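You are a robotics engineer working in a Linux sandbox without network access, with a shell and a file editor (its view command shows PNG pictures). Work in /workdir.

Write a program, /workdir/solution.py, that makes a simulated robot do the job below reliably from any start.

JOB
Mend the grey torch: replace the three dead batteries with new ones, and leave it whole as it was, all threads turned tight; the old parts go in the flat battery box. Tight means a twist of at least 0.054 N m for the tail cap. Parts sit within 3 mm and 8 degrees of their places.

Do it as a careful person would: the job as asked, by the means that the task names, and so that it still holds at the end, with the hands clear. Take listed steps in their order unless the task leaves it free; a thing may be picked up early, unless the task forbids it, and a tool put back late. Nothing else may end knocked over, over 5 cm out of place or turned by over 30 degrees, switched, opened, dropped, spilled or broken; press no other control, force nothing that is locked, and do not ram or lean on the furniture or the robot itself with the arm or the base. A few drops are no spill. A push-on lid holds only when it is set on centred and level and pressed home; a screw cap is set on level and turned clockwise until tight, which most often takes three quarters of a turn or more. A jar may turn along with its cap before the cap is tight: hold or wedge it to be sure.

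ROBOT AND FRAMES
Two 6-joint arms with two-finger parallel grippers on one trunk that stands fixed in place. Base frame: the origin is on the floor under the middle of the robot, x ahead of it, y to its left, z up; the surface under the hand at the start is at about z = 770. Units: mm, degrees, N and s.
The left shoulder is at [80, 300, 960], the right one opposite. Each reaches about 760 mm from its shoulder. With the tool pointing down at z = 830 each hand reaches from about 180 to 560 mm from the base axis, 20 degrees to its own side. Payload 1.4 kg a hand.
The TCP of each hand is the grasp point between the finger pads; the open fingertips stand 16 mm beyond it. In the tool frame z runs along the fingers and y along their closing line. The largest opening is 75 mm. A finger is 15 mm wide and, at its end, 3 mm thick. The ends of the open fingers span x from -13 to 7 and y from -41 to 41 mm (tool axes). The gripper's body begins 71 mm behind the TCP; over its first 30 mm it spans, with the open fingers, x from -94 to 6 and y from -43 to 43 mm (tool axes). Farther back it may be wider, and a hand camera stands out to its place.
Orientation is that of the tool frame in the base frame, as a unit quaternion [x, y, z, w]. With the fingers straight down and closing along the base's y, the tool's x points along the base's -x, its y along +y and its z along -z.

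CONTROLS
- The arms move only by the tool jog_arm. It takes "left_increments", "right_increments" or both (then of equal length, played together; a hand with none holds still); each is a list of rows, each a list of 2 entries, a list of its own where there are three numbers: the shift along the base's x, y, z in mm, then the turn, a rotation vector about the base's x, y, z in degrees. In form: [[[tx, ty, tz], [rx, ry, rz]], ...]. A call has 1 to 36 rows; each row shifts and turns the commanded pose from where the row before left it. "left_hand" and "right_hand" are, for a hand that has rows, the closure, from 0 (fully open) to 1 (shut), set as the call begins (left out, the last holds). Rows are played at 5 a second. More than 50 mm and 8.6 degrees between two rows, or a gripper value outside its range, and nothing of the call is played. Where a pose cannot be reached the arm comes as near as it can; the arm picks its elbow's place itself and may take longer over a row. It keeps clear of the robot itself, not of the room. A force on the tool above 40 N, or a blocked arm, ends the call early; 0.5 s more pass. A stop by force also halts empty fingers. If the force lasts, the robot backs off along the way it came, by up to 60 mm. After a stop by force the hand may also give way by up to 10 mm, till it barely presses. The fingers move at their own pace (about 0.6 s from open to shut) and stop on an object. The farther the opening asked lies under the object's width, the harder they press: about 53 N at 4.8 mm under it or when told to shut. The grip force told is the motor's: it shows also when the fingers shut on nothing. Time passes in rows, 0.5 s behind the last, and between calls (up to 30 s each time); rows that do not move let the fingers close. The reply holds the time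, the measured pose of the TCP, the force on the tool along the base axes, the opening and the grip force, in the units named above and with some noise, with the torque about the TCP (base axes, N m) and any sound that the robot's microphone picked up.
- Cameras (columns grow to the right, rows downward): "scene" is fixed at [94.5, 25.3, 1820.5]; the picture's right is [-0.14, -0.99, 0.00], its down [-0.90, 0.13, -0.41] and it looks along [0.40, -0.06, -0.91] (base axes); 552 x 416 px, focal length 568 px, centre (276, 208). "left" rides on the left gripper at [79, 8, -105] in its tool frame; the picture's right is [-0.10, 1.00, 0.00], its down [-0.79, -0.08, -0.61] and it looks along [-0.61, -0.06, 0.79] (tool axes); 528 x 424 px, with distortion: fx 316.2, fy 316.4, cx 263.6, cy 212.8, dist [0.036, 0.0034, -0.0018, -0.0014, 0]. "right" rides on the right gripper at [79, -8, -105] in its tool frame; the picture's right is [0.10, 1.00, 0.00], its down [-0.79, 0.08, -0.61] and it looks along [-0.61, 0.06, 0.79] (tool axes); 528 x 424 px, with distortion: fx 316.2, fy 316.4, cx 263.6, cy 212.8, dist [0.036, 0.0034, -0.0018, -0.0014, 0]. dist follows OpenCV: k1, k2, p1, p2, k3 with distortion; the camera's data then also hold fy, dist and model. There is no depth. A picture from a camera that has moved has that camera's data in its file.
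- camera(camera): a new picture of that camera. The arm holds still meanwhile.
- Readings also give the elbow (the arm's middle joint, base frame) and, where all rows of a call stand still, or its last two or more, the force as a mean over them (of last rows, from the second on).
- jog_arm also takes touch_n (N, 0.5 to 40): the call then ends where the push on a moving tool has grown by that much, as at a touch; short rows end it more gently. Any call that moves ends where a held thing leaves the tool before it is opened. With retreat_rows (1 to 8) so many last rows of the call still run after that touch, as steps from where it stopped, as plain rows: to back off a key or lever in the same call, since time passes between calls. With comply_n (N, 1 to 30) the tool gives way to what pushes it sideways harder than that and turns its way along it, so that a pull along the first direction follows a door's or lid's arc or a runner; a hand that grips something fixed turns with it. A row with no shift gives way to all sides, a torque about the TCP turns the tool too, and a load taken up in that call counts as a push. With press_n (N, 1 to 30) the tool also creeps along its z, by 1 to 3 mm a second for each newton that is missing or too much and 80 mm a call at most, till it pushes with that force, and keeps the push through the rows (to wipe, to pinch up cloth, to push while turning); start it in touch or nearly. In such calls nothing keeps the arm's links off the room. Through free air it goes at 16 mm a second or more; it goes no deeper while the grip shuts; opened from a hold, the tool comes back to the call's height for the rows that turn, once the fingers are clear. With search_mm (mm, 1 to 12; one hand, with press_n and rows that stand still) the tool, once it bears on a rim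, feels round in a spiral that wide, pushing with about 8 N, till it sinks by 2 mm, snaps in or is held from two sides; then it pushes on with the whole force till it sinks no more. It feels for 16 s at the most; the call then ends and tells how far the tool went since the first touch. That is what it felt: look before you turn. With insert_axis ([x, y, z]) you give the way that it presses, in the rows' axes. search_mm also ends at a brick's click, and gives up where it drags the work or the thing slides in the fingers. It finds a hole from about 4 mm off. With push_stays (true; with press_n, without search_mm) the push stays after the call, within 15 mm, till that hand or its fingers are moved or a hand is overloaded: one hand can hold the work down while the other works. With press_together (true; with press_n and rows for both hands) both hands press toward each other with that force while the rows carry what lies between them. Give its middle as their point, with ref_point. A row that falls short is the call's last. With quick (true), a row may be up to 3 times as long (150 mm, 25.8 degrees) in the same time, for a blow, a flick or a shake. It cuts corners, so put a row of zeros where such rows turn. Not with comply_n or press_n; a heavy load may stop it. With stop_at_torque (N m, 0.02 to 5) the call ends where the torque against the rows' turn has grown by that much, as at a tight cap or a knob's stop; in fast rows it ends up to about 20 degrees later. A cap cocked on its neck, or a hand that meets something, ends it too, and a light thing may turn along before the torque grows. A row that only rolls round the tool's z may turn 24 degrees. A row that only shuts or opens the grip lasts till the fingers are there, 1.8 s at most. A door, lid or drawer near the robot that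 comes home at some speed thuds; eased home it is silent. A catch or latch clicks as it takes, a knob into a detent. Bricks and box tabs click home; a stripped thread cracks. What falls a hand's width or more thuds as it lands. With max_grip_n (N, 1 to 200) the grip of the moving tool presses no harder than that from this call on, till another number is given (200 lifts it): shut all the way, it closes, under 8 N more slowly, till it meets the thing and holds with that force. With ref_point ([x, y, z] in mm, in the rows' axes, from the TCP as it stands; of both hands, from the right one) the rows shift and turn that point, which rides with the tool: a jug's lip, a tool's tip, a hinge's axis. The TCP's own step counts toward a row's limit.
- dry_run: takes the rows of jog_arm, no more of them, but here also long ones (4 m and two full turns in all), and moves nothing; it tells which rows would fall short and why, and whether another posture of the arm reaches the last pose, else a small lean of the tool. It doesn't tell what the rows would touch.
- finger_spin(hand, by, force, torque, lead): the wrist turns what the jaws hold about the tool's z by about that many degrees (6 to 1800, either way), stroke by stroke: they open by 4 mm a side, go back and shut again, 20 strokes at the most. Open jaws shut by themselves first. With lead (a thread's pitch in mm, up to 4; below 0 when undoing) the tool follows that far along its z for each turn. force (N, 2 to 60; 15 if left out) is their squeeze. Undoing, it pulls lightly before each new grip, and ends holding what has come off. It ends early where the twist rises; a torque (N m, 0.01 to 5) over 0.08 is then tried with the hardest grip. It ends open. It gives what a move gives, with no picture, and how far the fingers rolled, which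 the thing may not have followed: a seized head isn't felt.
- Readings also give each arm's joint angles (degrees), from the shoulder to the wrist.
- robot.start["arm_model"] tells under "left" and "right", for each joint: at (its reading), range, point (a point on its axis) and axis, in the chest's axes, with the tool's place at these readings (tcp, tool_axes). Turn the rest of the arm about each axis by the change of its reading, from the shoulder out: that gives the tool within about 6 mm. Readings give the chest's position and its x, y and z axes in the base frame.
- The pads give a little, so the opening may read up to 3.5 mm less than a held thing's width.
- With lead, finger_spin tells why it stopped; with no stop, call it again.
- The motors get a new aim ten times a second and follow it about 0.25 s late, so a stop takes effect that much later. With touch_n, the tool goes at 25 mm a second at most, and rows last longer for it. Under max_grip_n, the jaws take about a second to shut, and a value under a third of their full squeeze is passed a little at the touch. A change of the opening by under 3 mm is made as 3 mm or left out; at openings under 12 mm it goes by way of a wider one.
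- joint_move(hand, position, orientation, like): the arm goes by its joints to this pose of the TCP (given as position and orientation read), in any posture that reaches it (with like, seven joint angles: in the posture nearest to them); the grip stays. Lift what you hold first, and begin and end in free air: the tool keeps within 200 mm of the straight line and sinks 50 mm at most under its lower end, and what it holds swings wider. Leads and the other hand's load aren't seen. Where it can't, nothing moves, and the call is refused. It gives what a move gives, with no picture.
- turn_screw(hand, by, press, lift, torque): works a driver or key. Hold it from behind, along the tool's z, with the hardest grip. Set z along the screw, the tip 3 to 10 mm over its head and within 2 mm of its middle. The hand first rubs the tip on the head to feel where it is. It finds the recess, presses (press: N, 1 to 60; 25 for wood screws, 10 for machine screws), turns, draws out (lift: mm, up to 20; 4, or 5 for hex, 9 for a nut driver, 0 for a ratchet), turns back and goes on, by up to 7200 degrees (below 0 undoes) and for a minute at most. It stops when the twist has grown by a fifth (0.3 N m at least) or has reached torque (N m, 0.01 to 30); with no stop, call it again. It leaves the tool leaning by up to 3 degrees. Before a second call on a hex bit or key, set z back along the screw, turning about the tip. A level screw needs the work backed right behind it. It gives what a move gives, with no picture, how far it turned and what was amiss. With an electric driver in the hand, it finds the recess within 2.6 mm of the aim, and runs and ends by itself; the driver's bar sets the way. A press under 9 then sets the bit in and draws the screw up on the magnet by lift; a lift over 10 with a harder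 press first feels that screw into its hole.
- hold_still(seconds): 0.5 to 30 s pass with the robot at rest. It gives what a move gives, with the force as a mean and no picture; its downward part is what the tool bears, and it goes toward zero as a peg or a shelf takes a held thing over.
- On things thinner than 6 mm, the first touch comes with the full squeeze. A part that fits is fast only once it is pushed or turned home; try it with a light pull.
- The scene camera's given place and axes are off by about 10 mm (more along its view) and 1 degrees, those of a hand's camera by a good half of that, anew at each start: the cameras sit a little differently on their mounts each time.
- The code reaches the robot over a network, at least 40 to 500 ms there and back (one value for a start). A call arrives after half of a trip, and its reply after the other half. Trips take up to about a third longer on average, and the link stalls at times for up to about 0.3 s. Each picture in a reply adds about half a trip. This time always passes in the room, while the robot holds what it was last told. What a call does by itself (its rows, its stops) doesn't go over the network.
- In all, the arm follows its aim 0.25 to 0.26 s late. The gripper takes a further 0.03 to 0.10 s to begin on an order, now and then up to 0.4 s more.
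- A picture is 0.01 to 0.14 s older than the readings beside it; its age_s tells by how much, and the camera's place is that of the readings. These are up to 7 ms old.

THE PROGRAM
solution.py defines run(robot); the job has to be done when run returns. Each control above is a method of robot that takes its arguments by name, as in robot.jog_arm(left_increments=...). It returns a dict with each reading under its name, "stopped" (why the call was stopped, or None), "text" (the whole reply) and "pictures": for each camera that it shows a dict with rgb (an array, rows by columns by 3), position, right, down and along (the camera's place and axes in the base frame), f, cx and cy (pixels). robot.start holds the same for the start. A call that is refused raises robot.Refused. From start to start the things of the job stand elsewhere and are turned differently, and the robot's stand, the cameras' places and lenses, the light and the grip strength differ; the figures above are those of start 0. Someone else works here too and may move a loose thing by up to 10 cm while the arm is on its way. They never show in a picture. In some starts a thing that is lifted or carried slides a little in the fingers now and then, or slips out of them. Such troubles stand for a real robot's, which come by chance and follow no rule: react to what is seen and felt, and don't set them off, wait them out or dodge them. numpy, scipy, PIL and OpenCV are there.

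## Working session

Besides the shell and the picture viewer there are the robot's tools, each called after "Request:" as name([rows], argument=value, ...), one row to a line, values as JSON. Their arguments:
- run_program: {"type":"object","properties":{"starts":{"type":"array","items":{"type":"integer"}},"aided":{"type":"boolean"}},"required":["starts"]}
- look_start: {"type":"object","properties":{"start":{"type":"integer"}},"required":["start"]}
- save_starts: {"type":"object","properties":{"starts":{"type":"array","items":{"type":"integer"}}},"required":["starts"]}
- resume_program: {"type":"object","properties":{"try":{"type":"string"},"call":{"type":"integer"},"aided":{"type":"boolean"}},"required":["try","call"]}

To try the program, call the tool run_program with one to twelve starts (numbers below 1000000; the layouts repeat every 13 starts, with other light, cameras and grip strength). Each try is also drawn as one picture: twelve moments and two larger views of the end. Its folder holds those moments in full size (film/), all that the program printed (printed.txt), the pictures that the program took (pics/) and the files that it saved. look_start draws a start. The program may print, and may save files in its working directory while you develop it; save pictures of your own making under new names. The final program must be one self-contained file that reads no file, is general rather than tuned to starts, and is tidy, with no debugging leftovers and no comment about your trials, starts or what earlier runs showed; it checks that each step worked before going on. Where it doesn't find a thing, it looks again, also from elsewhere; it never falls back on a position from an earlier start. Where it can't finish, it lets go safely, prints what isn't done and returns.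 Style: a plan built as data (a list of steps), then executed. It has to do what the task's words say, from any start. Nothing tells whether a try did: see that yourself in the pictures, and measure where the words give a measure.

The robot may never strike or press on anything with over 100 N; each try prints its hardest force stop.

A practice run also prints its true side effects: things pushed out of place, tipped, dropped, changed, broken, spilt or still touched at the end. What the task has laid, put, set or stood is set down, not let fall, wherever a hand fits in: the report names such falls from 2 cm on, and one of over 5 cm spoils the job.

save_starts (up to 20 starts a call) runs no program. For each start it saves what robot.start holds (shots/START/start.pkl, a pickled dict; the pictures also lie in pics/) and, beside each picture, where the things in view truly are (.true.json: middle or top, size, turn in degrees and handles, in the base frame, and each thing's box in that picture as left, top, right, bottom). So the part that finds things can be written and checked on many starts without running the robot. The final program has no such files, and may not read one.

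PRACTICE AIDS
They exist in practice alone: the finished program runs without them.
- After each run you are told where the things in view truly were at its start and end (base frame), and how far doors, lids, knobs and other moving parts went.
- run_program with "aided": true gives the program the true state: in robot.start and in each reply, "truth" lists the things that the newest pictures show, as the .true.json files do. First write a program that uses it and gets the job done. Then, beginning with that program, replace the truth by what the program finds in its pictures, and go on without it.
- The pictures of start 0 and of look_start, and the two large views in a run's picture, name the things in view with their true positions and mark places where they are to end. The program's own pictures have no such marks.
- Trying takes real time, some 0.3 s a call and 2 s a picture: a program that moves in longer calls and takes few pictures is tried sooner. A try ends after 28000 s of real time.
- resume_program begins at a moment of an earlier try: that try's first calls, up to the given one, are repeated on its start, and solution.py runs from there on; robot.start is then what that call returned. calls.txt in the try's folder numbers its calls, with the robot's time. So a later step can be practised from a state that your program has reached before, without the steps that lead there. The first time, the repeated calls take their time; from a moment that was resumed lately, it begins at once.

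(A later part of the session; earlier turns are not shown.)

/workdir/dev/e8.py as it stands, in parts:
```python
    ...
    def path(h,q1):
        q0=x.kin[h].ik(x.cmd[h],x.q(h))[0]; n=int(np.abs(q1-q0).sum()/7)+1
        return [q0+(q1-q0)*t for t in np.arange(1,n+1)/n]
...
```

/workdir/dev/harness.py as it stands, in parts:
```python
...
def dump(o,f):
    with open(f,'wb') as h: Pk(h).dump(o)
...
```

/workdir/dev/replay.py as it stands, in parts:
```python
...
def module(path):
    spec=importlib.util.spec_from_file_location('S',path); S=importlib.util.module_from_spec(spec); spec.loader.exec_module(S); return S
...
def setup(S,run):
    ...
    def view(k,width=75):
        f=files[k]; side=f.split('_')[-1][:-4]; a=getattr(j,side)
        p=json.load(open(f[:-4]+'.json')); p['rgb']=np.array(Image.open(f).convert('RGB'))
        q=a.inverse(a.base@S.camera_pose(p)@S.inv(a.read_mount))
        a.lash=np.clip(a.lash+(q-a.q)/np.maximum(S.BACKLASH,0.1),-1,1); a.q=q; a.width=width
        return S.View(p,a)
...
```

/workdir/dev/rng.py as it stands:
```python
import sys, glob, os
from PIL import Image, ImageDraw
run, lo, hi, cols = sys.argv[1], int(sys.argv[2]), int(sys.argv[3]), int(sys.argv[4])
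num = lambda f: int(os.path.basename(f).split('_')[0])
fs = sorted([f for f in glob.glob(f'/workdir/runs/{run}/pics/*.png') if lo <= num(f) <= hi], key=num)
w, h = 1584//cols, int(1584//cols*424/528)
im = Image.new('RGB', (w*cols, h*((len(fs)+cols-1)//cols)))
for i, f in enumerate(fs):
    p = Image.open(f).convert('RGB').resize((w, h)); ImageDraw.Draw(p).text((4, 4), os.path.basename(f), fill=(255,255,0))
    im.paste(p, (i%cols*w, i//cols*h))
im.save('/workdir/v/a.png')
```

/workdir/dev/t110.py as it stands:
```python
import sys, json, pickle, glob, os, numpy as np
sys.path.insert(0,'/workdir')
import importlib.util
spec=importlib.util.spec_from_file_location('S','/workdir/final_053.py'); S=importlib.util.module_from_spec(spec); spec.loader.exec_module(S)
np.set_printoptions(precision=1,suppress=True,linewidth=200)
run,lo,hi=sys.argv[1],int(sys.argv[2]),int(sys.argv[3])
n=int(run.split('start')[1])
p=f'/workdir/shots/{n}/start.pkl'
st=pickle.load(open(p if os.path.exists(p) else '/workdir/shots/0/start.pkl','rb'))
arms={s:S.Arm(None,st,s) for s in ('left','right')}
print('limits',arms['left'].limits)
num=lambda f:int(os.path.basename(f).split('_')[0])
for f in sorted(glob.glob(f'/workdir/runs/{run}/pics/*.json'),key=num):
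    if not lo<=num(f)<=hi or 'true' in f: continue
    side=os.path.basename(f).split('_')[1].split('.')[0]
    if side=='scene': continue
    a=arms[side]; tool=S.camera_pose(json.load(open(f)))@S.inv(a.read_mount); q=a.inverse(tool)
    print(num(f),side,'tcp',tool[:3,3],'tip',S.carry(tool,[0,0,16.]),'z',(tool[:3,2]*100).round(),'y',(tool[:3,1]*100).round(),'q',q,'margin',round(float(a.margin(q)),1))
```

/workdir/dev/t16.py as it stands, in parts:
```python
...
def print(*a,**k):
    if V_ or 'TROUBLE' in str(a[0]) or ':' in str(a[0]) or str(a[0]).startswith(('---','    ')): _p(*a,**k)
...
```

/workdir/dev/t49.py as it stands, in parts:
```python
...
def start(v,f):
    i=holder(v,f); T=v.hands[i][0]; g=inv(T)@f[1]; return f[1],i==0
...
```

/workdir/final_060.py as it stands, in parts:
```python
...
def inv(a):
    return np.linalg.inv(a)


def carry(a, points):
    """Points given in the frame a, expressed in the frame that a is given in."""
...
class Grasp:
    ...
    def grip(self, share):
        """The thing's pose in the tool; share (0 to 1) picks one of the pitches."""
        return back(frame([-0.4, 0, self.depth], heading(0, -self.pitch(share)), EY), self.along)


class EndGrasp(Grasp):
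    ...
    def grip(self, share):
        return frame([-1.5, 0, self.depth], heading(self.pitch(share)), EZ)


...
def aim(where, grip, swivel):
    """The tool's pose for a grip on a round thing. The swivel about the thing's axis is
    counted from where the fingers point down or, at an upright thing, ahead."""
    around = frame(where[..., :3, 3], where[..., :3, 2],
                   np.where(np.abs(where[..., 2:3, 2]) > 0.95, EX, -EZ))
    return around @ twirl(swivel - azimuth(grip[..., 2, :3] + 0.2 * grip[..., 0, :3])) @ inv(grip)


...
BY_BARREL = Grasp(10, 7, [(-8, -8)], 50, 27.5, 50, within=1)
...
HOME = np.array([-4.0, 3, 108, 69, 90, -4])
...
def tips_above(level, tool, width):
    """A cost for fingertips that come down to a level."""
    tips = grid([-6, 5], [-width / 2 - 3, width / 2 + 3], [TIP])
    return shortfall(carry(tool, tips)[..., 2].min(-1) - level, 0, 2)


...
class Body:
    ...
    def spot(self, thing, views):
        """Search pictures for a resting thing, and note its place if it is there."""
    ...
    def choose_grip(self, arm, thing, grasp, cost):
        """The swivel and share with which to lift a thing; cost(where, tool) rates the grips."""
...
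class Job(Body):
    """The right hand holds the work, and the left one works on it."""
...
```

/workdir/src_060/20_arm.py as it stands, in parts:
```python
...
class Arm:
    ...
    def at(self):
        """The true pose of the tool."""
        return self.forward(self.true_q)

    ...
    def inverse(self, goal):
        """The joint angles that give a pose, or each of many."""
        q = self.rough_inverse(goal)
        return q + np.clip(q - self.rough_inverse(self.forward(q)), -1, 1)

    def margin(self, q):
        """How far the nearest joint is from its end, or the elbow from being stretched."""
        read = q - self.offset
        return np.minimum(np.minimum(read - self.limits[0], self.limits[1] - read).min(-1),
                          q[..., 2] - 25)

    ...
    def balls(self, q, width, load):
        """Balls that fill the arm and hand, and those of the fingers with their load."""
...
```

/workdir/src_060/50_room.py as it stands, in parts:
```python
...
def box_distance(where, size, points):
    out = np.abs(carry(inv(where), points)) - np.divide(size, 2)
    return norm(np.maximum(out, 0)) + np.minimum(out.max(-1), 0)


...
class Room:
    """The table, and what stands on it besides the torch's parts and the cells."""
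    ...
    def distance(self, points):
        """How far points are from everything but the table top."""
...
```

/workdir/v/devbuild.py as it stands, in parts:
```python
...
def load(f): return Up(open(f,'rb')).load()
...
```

View /workdir/v/a.png

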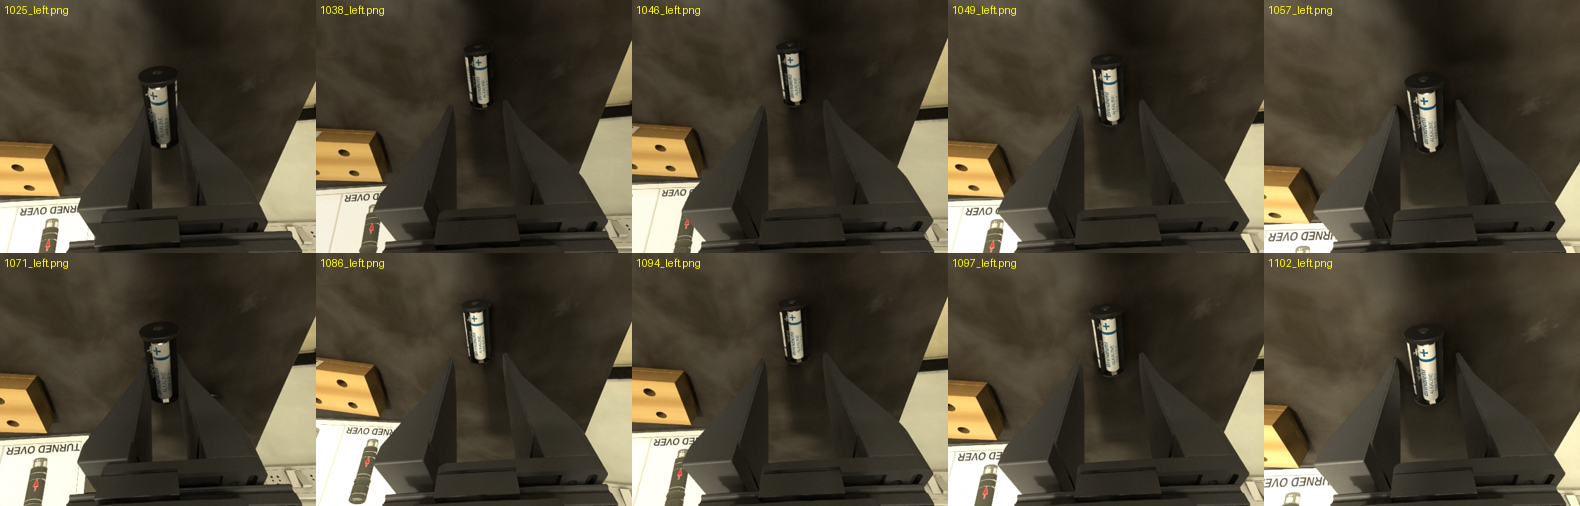

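```bash
cd /workdir; python3 dev/rng.py 061_start138 860 1012 6; python3 dev/t110.py 061_start138 860 1012 | cut -c1-150; sed -n 1,75p dev/t122.py
```

```text
limits [[-148.  -88.    2.  -88.    2. -118.]
 [ 173.  118.  175.   88.  178.  118.]]
869 right tcp [305.  -21.6 927.3] tip [313.9 -28.5 915.9] z [ 56. -43. -71.] y [-50. -86.  13.] q [ 71.2  34.8  90.2  73.  131.7 -74.9] margin 15.0
871 right tcp [311.1 -97.6 944.9] tip [ 317.  -100.4  930.3] z [ 37. -18. -91.] y [-93. -12. -35.] q [ 55.7  13.7 102.6  60.  113.8 -40.2] margin 28.0
873 right tcp [ 391.8 -128.2  949.3] tip [ 393.2 -127.8  933.4] z [   9.    3. -100.] y [-80. -59.  -9.] q [ 34.8  17.1  92.3  65.6  91.6 -91.5] margi
875 left tcp [316.3 426.4 821.6] tip [317.  425.8 805.6] z [   5.   -4. -100.] y [  1. 100.  -4.] q [-24.4  20.3 118.3  39.8  86.9 -24.7] margin 48.2
883 left tcp [316.  424.6 838.6] tip [317.4 424.  822.7] z [   9.   -4. -100.] y [  2. 100.  -4.] q [-24.7  16.2 119.   41.1  85.8 -25.3] margin 46.9
891 left tcp [318.5 421.6 843.5] tip [319.2 421.4 827.5] z [   4.   -1. -100.] y [  0. 100.  -1.] q [-22.7  17.4 116.4  44.2  88.4 -22.9] margin 43.8
895 left tcp [319.1 421.4 819.1] tip [319.7 421.2 803.1] z [   4.   -1. -100.] y [  1. 100.  -1.] q [-22.6  20.7 118.5  39.1  88.4 -23.2] margin 48.9
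898 left tcp [319.  422.7 786.5] tip [319.7 422.5 770.5] z [   4.   -1. -100.] y [  1. 100.  -1.] q [-22.7  25.2 121.   31.8  88.6 -23.3] margin 54.0
902 left tcp [319.4 400.9 823.3] tip [320.2 400.1 807.4] z [   5.   -5. -100.] y [  2. 100.  -5.] q [-20.2  18.7 120.   39.5  86.3 -21.1] margin 48.5
912 left tcp [320.8 397.1 842.5] tip [321.6 397.8 826.5] z [   5.    4. -100.] y [  1. 100.   4.] q [-16.8  15.1 119.8  41.6  91.6 -17.6] margin 46.4
920 left tcp [319.8 399.2 842.9] tip [320.4 398.9 826.9] z [   4.   -2. -100.] y [  1. 100.  -2.] q [-18.8  16.5 117.8  44.   88.5 -19.6] margin 44.0
923 left tcp [319.8 399.4 815.9] tip [320.6 399.2 799.9] z [   5.   -1. -100.] y [  1. 100.  -1.] q [-18.9  19.2 121.3  37.   88.3 -19.5] margin 51.0
930 left tcp [319.6 400.  785.5] tip [320.3 399.7 769.5] z [   4.   -2. -100.] y [  1. 100.  -2.] q [-19.2  24.1 123.1  30.8  88.2 -19.7] margin 51.9
935 left tcp [318.6 395.  819.8] tip [319.8 394.3 803.9] z [   8.   -5. -100.] y [  2. 100.  -4.] q [-19.4  17.5 122.5  36.7  86.1 -20.5] margin 51.3
947 left tcp [318.7 395.4 841.7] tip [320.  395.4 825.8] z [   8.    0. -100.] y [  2. 100.   0.] q [-18.1  13.7 121.5  40.2  88.7 -18.9] margin 47.8
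956 left tcp [316.3 393.  841.8] tip [317.4 392.8 825.8] z [   7.   -1. -100.] y [  1. 100.  -1.] q [-18.1  14.  121.2  41.2  88.1 -18.8] margin 46.8
958 left tcp [315.1 395.1 812.3] tip [316.1 394.9 796.4] z [   7.   -1. -100.] y [  2. 100.  -1.] q [-18.5  17.9 124.1  34.6  88.2 -19.4] margin 50.9
967 left tcp [313.5 394.3 785.4] tip [314.4 394.  769.4] z [   6.   -2. -100.] y [  2. 100.  -1.] q [-18.5  22.2 126.   29.   88.1 -19.4] margin 49.0
981 left tcp [310.1 386.3 822.6] tip [310.8 385.6 806.7] z [   4.   -5. -100.] y [  0. 100.  -5.] q [-18.2  16.6 123.1  38.6  86.6 -18.2] margin 49.4
994 left tcp [311.6 382.8 839.5] tip [312.1 383.4 823.5] z [   3.    4. -100.] y [ -1. 100.   4.] q [-14.8  13.9 122.2  41.4  91.7 -14.4] margin 46.6
1002 left tcp [316.3 383.2 841.9] tip [317.1 382.9 826. ] z [   5.   -2. -100.] y [ -0. 100.  -2.] q [-16.5  14.3 120.8  42.2  88.2 -16.4] margin 45.8
1005 left tcp [314.6 385.3 814.8] tip [315.5 385.1 798.8] z [   6.   -1. -100.] y [ -0. 100.  -1.] q [-16.9  17.2 124.4  35.3  88.2 -16.8] margin 50.6
1010 left tcp [314.3 385.6 785.8] tip [315.3 385.3 769.9] z [   6.   -2. -100.] y [ -1. 100.  -2.] q [-17.2  21.7 126.6  28.7  87.9 -16.7] margin 48.4
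# mock: a resting part is moved by up to 10 cm while the hand is on its way. t122.py seed0 seed1
src=open('/workdir/dev/t16.py').read()
exec(src[:src.index('for s in map')])
R=None; EV=[]
def shove(j,t):
    for _ in range(200):
        w=pose(t.at[:3,3]+R.uniform(50,100)*heading(R.uniform(0,360)),turn(EZ*R.uniform(-45,45))@t.at[:3,:3])
        b=place_balls(w,t.shape.balls)
        if w[0,3]>j.room.edge+22 and (j.room.leeway(b[:,:3])-b[:,3]).min()>2 and all(ball_gap(b,place_balls(e.at,e.shape.balls))>3 for e in j.things if e is not t and e.holder is None): return w
_ci=Body.close_in
def close_in(s,arm,t,goal,*a):
    if t.holder is None and not EV and t.name==WHAT[0] and STEP.startswith(WHAT[1]):
        w=shove(s,t)
        if w is not None:
            s.travel(arm,back(goal(),55)); t.fallen=w; EV.append((t.name,t.at[:2,3].round(),w[:2,3].round(),round(azimuth(w[:3,2])))); _p('   moved',EV[-1]); raise Lost(t)
    return _ci(s,arm,t,goal,*a)
Body.close_in=close_in
def spot(s,t,views):
    t.seen_at(t.__dict__.pop('fallen',t.at)); return True
Body.spot=spot
CASES=[('torch','put the carrier'),('tail cap','screw'),('torch','take the torch'),('torch','put the carrier')]
L=[0,1,2,3,4,5,6,7,9,10,11]
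for seed in range(int(sys.argv[1]),int(sys.argv[2])):
    R=np.random.default_rng(seed); np.random.seed(seed); s=L[seed%11]; EV.clear(); WHAT=CASES[seed%4]
    J=j=layout(s); j.torch.shape=TORCH_SHAPE; j.cap.shape=CAP_SHAPE; [setattr(d,'shape',DEAD_SHAPE) for d in j.dead]; t=time.time(); j.torch_place=j.torch.place=pose(np.array([p for n,p in j.T if n=='torch'][0])-[3,0,2.5]); j.things=[j.torch]+j.fresh; _p('--- seed',seed,'layout',s,WHAT)
    j.room.box[:2,3]=np.array([p for n,p in j.T if n=='flat battery box'][0][:2])-[3,0]
    for c,p in zip(j.fresh,sorted([p for n,p in j.T if n=='new white battery'],key=lambda p:p[1])): c.place=pose(np.array(p)-[3,0,2.5]); c.shape=RACKED_SHAPE
    try:
      plan=make_plan(j)[2:]
      plan=[p for p in plan if not any(w in p[0] for w in ('cell 2','cell 3','box','new cell'))]
      for st in plan:
        STEP=st[0]
        if not carry_out(j,*st): _p('FAILED',seed,st[0]); break
        if st[0]=='take out the carrier': j.carrier.sighted=j.carrier.grip=j.carrier.grip@twirl(s*60+30)
    except Exception: _p('CRASH',seed,traceback.format_exc()[-600:])
    _p('END',seed,round(TAP.t),gap(j.torch.at,j.torch_place)[:3].round(),round(time.time()-t)); sys.stdout.flush()
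```

View /workdir/v/a.png

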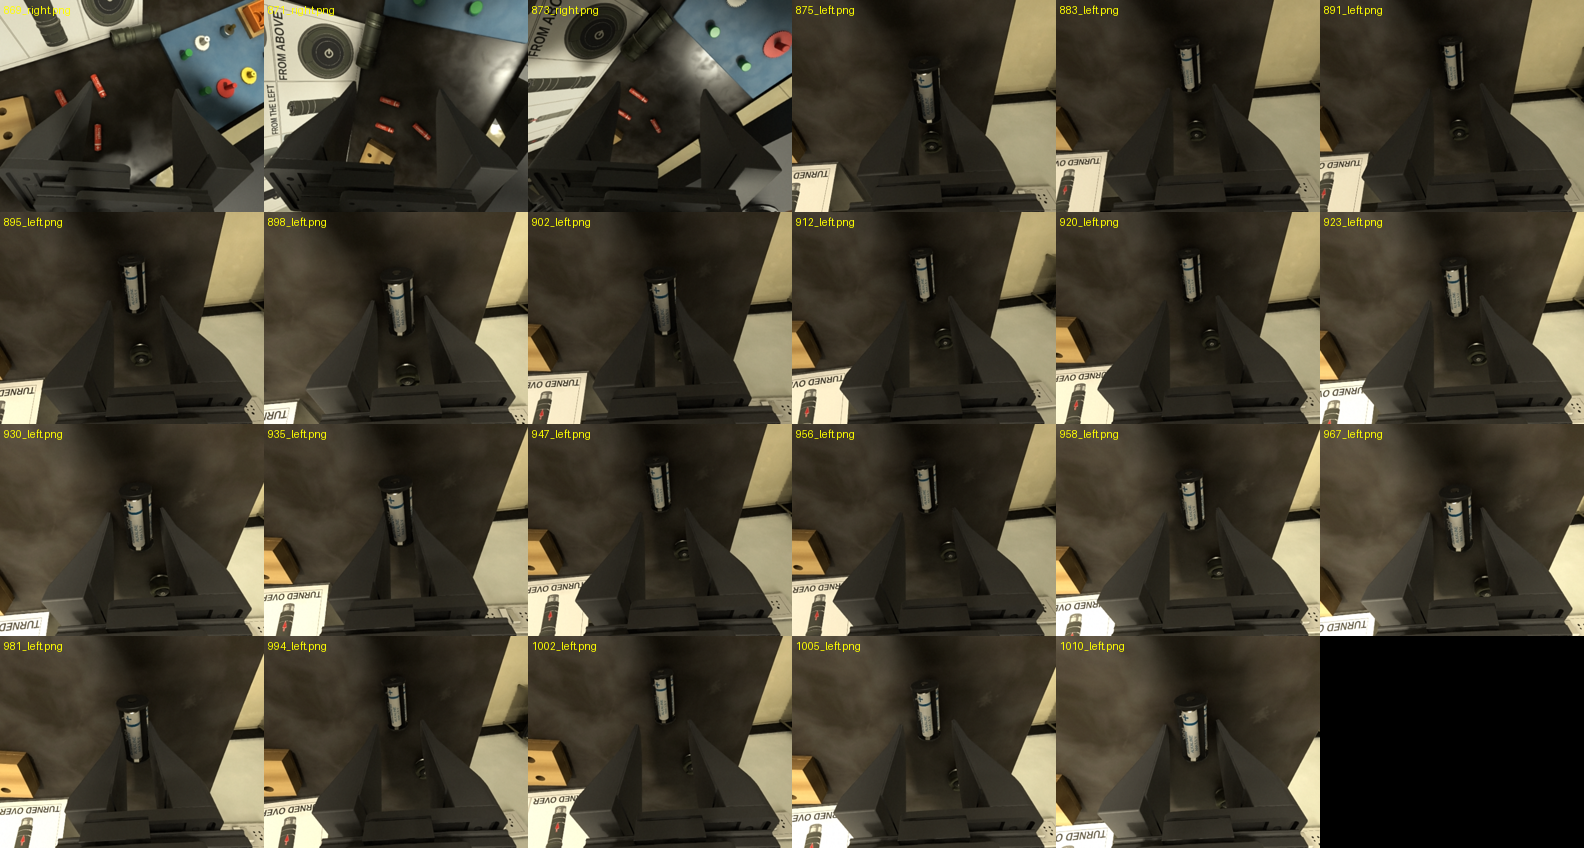

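```bash
cd /workdir; cat > dev/t130.py <<'E'
import sys; sys.path.insert(0,'/workdir/dev')
from replay import *
S=module('/workdir/final_060.py'); j,view=setup(S,'061_start138')
t=j.torch; t.shape=S.BODY_SHAPE; j.things=[t]
vs=[view(k) for k in (869,871,873)]
print(j.spot(t,vs), t.at[:3,3], t.at[:3,2]*100)
print('card',j.room.card[:3,3],j.room.card[:3,:3].T*100,S.CARD,'edge',j.room.edge)
print('in card frame',S.carry(S.inv(j.room.card),S.carry(t.at,np.array([[0,0,-54.],[0,0,-8],[0,0,38]]))))
import pickle
pickle.dump(dict(at=t.at,room=j.room.__dict__,arms=[{k:v for k,v in a.__dict__.items() if isinstance(v,(np.ndarray,float,int))} for a in j.arms]),open('dev/s138.pkl','wb'))
E
time python3 dev/t130.py; grep -n "^CARD\|^UNFIT\|^WRIST_SWING\|def shortfall\|def tips_above\|def finger_balls" -A6 src/*.py | cut -c1-130 | head -70; grep -n "def explain" -A22 dev/harness.py; grep -n "def balls" -A22 src/20_arm.py; grep -n "def find_card" -A40 src/50_room.py
```

```text
misfit 0.2405937920401902 [0.9 0.  0.2 1.2 3.5 1.5] [0.4 0.3 0.6 1.  1.  2. ]
top 767.5
True [ 423.3 -136.4  781.8] [-12.9 -99.2  -0.2]
card [558.4  50.  881.1] [[  -2.8 -100.     0. ]
 [  89.1   -2.5  -45.4]
 [  45.4   -1.3   89.1]] [435. 100. 320.] edge 180.0
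in card frame [[ 136.4  -65.7 -144.8]
 [ 182.2  -69.8 -147. ]
 [ 228.   -73.9 -149.2]]
src/20_arm.py:25:def finger_balls(width):
src/20_arm.py-26-    finger = FINGER_BALLS + [0, width / 2, 0, 0]
src/20_arm.py-27-    return np.vstack([finger, finger * [1, -1, 1, 1]])
src/20_arm.py-28-
src/20_arm.py-29-
src/20_arm.py-30-class Arm:
src/20_arm.py-31-    """Kinematics, calibration and friction-aware motion of one arm."""
--
src/50_room.py:11:CARD = np.array([435.0, 100, 320])                          # with the prop behind it
src/50_room.py:12:CARD_LEAN = 27
src/50_room.py-13-
src/50_room.py-14-
src/50_room.py-15-def colour_map(views, height):
src/50_room.py-16-    """Lightness, redness and yellowness over the map, for what lies at a height."""
src/50_room.py-17-    seen = [view.values(view.colour(), MAP + height * EZ) for view in views]
src/50_room.py-18-    return np.moveaxis(consensus(seen), -1, 0)
--
src/60_robot.py:13:WRIST_SWING = 76                                           # a straighter wrist cannot push well
src/60_robot.py:14:UNFIT = 100
src/60_robot.py-15-FOUND = 0.3                                                # edges this strong show a thing,
src/60_robot.py-16-CELL_FOUND = 0.75                                          # and a brightly coloured one
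src/60_robot.py-17-
src/60_robot.py-18-
src/60_robot.py:19:def shortfall(value, least, ample):
src/60_robot.py-20-    """A cost that is nil for an ample value, and makes one under the least unfit."""
src/60_robot.py-21-    lack = np.maximum(ample - value, 0) / (ample - least)
src/60_robot.py-22-    return np.where(lack > 1, UNFIT + lack, 3 * lack ** 2)
src/60_robot.py-23-
src/60_robot.py-24-
src/60_robot.py:25:def tips_above(level, tool, width):
src/60_robot.py-26-    """A cost for fingertips that come down to a level."""
src/60_robot.py-27-    tips = grid([-6, 5], [-width / 2 - 3, width / 2 + 3], [TIP])
src/60_robot.py-28-    return shortfall(carry(tool, tips)[..., 2].min(-1) - level, 0, 2)
src/60_robot.py-29-
src/60_robot.py-30-
src/60_robot.py-31-def no_cost(*_):
59:def explain(s,lay_out,v,width,touched):
60-    c,ms=lay_out(*np.array([v],float).T); print('    cost',np.round(c,2),np.round(v,1))
61-    for m in ms:
62-        q={a:a.inverse(t) for a,t in m.items()}
63-        print('     ',[(a.side,x[0].round(),a.margin(x)[0].round()) for a,x in q.items()],'room',s.clearance(q,width,touched).round(1))
64-def mark(tag=''):
65-    import resource
66-    if JOB.things: JOB.survey=[]
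67-    if tag!='end': JOB.last_step=tag
68-    dump(JOB,f'state_{TAP.n}.pkl'); print(f'== mark {TAP.n} t={TAP.t:.0f} {tag}',time.strftime('%H:%M'),resource.getrusage(0).ru_maxrss//1024,'MB')
69-def whole(j,until=None):
70-    plan=make_plan(j); names=[p[0] for p in plan]; last=getattr(j,'last_step',None)
71-    for st in plan[names.index(last)+1 if last in names else 0:]:
72-        if not carry_out(j,*st): print('FAILED',st[0]); return
73-        if st[0]==until or os.path.exists('/workdir/STOP'): return
74-def refresh(J):
75-    C=globals().get('Job',Body); fresh=C.__new__(C); J.__class__=C
76-    class R0: start=pickle.load(open('/workdir/shots/1/start.pkl','rb'))
77-    fresh.__init__(R0)
78-    for o,f in zip([J]+J.arms,[fresh]+fresh.arms):
79-        o.__dict__.pop('band',0)
80-        for k,x in f.__dict__.items(): o.__dict__.setdefault(k,x)
81-    for k,x in J.__dict__.items():
149:    def balls(self, q, width, load):
150-        """Balls that fill the arm and hand, and those of the fingers with their load."""
151-        tool, pivots, axes = self.skeleton(q)
152-        centres = np.linspace(pivots[..., 2, :], pivots[..., 3, :], 6, axis=-2)
153-        forearm = np.insert(centres, 3, 42, -1)
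154-        motor = np.insert(pivots[..., 4:5, :] + 25 * self.sign * axes[..., 4:5, :], 3, 38, -1)
155-        tips = finger_balls(width)
156-        if load is not None:
157-            tips = np.vstack([tips, place_balls(load.grip, load.shape.balls)])
158-        return (np.concatenate([forearm, motor, place_balls(tool, HAND_BALLS)], -2),
159-                place_balls(tool, tips))
160-
161-    # -- readings and motion
162-
163-    def read(self, reply):
164-        """Take in a reply; the finer position reading sharpens the joint angles."""
165-        q = np.array(reply[self.side + "_joint angles"])[JOINTS]
166-        tool, jacobian = self.jacobian(q)
167-        shift, miss = jacobian[:3], carry(self.base, reply[self.side + "_position"]) - tool[:3, 3]
168-        q = q + shift.T @ np.linalg.solve(shift @ shift.T + 4 * np.eye(3), miss)
169-        self.lash = np.clip(self.lash + (q - self.q) / np.maximum(BACKLASH, 0.1), -1, 1)
170-        self.q = q
171-        self.width = reply[self.side + "_grip_width"]
119:    def find_card(self, paper):
120-        paper = opened(paper & (MAP[..., 0] > self.edge + 150), 3)
121-        foot = MAP[paper.argmax(0), np.arange(paper.shape[1])][paper.any(0)]
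122-
123-        def on_line(choice):
124-            point, yaw = choice
125-            return np.abs((foot - point) @ heading(yaw)) < 6
126-
127-        line = max(itertools.product(foot[::4], range(-30, 31)), key=lambda c: on_line(c).sum())
128-        foot = foot[on_line(line)]
129-        foot = max((foot[np.abs(foot[:, 1] - y - 212) <= 212] for y in foot[:, 1]), key=len)
130-        corner = frame(foot[0] + self.top * EZ, EZ, foot[0] - foot[-1]) @ spin(-CARD_LEAN * EX)
131-        self.card = corner @ pose(CARD * [-0.49, 0.45, 0.47])
132-
133-    def find_stand(self, views):
134-        [(where, match)] = sightings(views, wooden, STAND, self.top + STAND[2])
135-        print("stand", where[:3, 3], match)  #D
136-        self.stand = where if match > 0.5 else self.stand
137-        return match > 0.5
138-
139-    def find_box(self, views):
140-        """The walls that face the cameras make the box seem nearer, until its edges are fitted."""
141-        [(where, match)] = sightings(views, reddish, BOX, self.top + BOX[2])
142-        views = [view for view in views
143-                 if np.isfinite(view.values(view.tone, where[None, :3, 3])).all()]
144-        if match < 0.4 or not views:
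145-            return False
146-        views = views[::len(views) // 8 + 1]
147-        away = np.mean([unit(where[:3, 3] - view.camera[:3, 3]) for view in views], 0) * (1 - EZ)
148-        guess = frame(where[:3, 3] + 20 * away, EZ, where[:3, 0] * np.sign(where[0, 1]))
149-        self.box, _ = fit_shape(BOX_SHAPE, guess, [7, 7, 1, 0, 0, 5], views)
150-        print("box", where[:3, 3], match, self.box[:3, 3], _)  #D
151-        return True
152-
153-    def distance(self, points):
154-        """How far points are from everything but the table top."""
155-        beside = sample(self.clutter, ((points - MAP[0, 0]) / MAP_STEP)[..., 1::-1])
156-        above = points[..., 2] - self.top - CLUTTER_HEIGHT
157-        gaps = [np.where(beside > 0, np.hypot(beside, np.maximum(above, 0)), above),
158-                box_distance(self.card, CARD, points),
159-                box_distance(pose([0, 0, 850]), [296, 900, 156], points)]
real	0m15.506s
user	0m18.718s
sys	0m0.533s
```

```bash
cd /workdir; sed -n 1,12p src/50_room.py; sed -n 92,118p src/50_room.py; sed -n 8,24p src/20_arm.py; cat > dev/t131.py <<'E'
import sys; sys.path.insert(0,'/workdir/dev')
from replay import *
S=module(sys.argv[1]); 
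class R: start=pickle.load(open('/workdir/shots/138/start.pkl','rb')); Refused=ZeroDivisionError
j=S.Job(R); d=pickle.load(open('/workdir/dev/s138.pkl','rb'))
j.room=S.Room.__new__(S.Room); j.room.__dict__.update(d['room'])
for a,x in zip(j.arms,d['arms']): a.__dict__.update(x); a.q=S.HOME.copy(); a.width=75
t=j.torch; t.shape=S.BODY_SHAPE; j.things=[t]; t.place=d['at']
if __name__=='__main__':
  for sw in range(-40,41,10):
    tool=S.aim(t.at,S.BY_BARREL.grip(0),sw); a=j.right; q=a.inverse(tool)[None]
    body,tips=a.balls(q,50,None)
    P=np.concatenate([body,tips],1)[0]
    cd=S.box_distance(j.room.card,S.CARD,P[:,:3])-P[:,3]; al=j.room.distance(P[:,:3])-P[:,3]
    print(sw,q.round(),a.margin(q).round(),'card',cd[:body.shape[1]].min().round(),cd[body.shape[1]:].min().round(),'all',al[:body.shape[1]].min().round(),al[body.shape[1]:].min().round(),'tips',S.tips_above(j.room.top,tool,50).round())
  for sq in 0,4,8,12,16,28:
    j.squeeze=sq
    try: print(sq,j.choose_grip(j.right,t,S.BY_BARREL,S.no_cost))
    except S.Trouble as e: print(sq,e)
E
time python3 dev/t131.py final_060.py
```

```text
# ---------------------------------------------------------------- the room

MAP_STEP = 4.0
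MAP = grid(np.arange(140, 800, MAP_STEP), np.arange(-560, 560, MAP_STEP), [0]).reshape(165, -1, 3)
STAND = np.array([150.0, 68, 22])
BOX = np.array([92.5, 72.5, 42])
HEAP = [frame(height * EZ, heading(yaw), EZ)                 # flat cells that lie in it already
        for height, yaw in ((-33.5, -30), (-23, -27), (-12.5, -50))]
BOX_SHAPE = Tub(BOX, [(where, Shape((0, 0, 5.2, -21.7, 21.7, None))) for where in HEAP])
CLUTTER_HEIGHT = 44
CARD = np.array([435.0, 100, 320])                          # with the prop behind it
CARD_LEAN = 27
def room_in_box(balls):
    """How far balls in the box's frame, lowered from above, keep from its heap and its walls."""
    heap = carry(np.array(HEAP), grid([0], [0], np.linspace(-19, 19, 9))).reshape(-1, 3)
    to_heap = norm(np.maximum(balls[..., None, :3] - heap, [-np.inf, -np.inf, 0])).min(-1) - 5.2
    to_walls = np.maximum(BOX_SHAPE.inset(balls[..., :3]), balls[..., 2])
    return (to_heap - balls[..., 3]).min(-1), (to_walls - balls[..., 3]).min(-1)


class Room:
    """The table, and what stands on it besides the torch's parts and the cells."""

    def __init__(self, views):
        self.top = TABLE_Z - 2.5
        light, red, yellow = colour_map(views, self.top)
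        bare = (light < 0.55) & (np.abs(red) < 0.17) & (np.abs(yellow) < 0.2)
        rows = opened(bare[:, 125:190].mean(1, keepdims=True) > 0.55, 13)
        self.edge = MAP[rows.argmax(), 0, 0]
        self.find_card((light > 0.85) & (np.abs(red) < 0.17) & (yellow < 0.08))
        self.stand = self.box = None
        self.find_stand(views)
        self.find_box(views)
        clutter = opened(~bare, 3) & (MAP[..., 0] > self.edge + 10)
        if self.stand is not None:
            to_stand = box_distance(self.stand, STAND, MAP + self.stand[2, 3] * EZ)
            clutter &= to_stand > np.where(red > -0.17, 55, 0)
        self.clutter = MAP_STEP * cv2.distanceTransform(np.uint8(~clutter), cv2.DIST_L2, 5)

BACKLASH = np.array([0.165, 0.05, 0.02, 0.02, 0.06, 0.05])
FLEX = np.array([0, 0.043, 0.033, 0.29, 0.89, 0])          # degrees per N m of weight
STIFFNESS = np.radians([80, 80, 80, 10, 10, 10])           # N m per degree
TIP = 16.0                                                 # from the TCP to the fingertips
WRIST_CENTRE = np.array([-44.0, 0, -166.2])                # in the tool frame
STILL = [[0.0, 0.0, 0.0], [0.0, 0.0, 0.0]]
# Balls (x, y, z, radius) in the tool frame that fill the hand, and one finger at no opening.
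HAND_BALLS = np.vstack([grid([-76, -44, -12], [-26, 26], [-89], [23]),
                        grid([-88, 0], [-38, 0, 38], [-77], [10]),
                        [[-44, 0, -125, 38], [-44, 0, -166, 45], [86, 0, -114, 38],
                         [35, 0, -115, 22]]])
FINGER_BALLS = np.array([[2, 1.5, 12.5, 3.5], [-5, 1.5, 12.5, 3.5], [2, 2.5, 3, 4],
                         [-12, 2.5, 3, 4], [1, 3.5, -8, 5], [-21, 3, -8, 5],
                         [-1, 5, -21, 7], [-31, 4, -21, 7], [-3, 9, -39, 11],
                         [-43, 7, -39, 10], [-6, 12, -58, 14], [-58, 9, -58, 12]])


-40 [[ 24.  96.   1. 123.  78. -66.]] [-34.] card -80.0 -21.0 all -80.0 -33.0 tips 107.0
-30 [[ 25.  80.  28. 102.  81. -62.]] [-13.] card -86.0 -34.0 all -86.0 -52.0 tips 105.0
-20 [[ 27.  64.  56.  81.  85. -58.]] [8.] card -60.0 -23.0 all -60.0 -48.0 tips 103.0
-10 [[ 29.  54.  72.  66.  90. -54.]] [23.] card -29.0 -12.0 all -29.0 -44.0 tips 101.0
0 [[ 31.  47.  85.  53.  96. -51.]] [36.] card 1.0 -9.0 all 1.0 -39.0 tips 0.0
10 [[ 34.  41.  97.  40. 102. -48.]] [49.] card 15.0 -7.0 all 15.0 -35.0 tips 101.0
20 [[ 37.  37. 106.  28. 109. -46.]] [61.] card 29.0 -5.0 all 29.0 -30.0 tips 103.0
30 [[ 39.  35. 115.  15. 117. -45.]] [61.] card 42.0 -2.0 all 41.0 -25.0 tips 105.0
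40 [[ 42.  34. 122.   2. 125. -44.]] [54.] card 53.0 2.0 all 33.0 -21.0 tips 107.0
0 there is no room or reach to pick up the torch
4 there is no room or reach to pick up the torch
8 there is no room or reach to pick up the torch
12 there is no room or reach to pick up the torch
16 there is no room or reach to pick up the torch
28 there is no room or reach to pick up the torch
real	0m1.767s
user	0m1.773s
sys	0m0.088s
```

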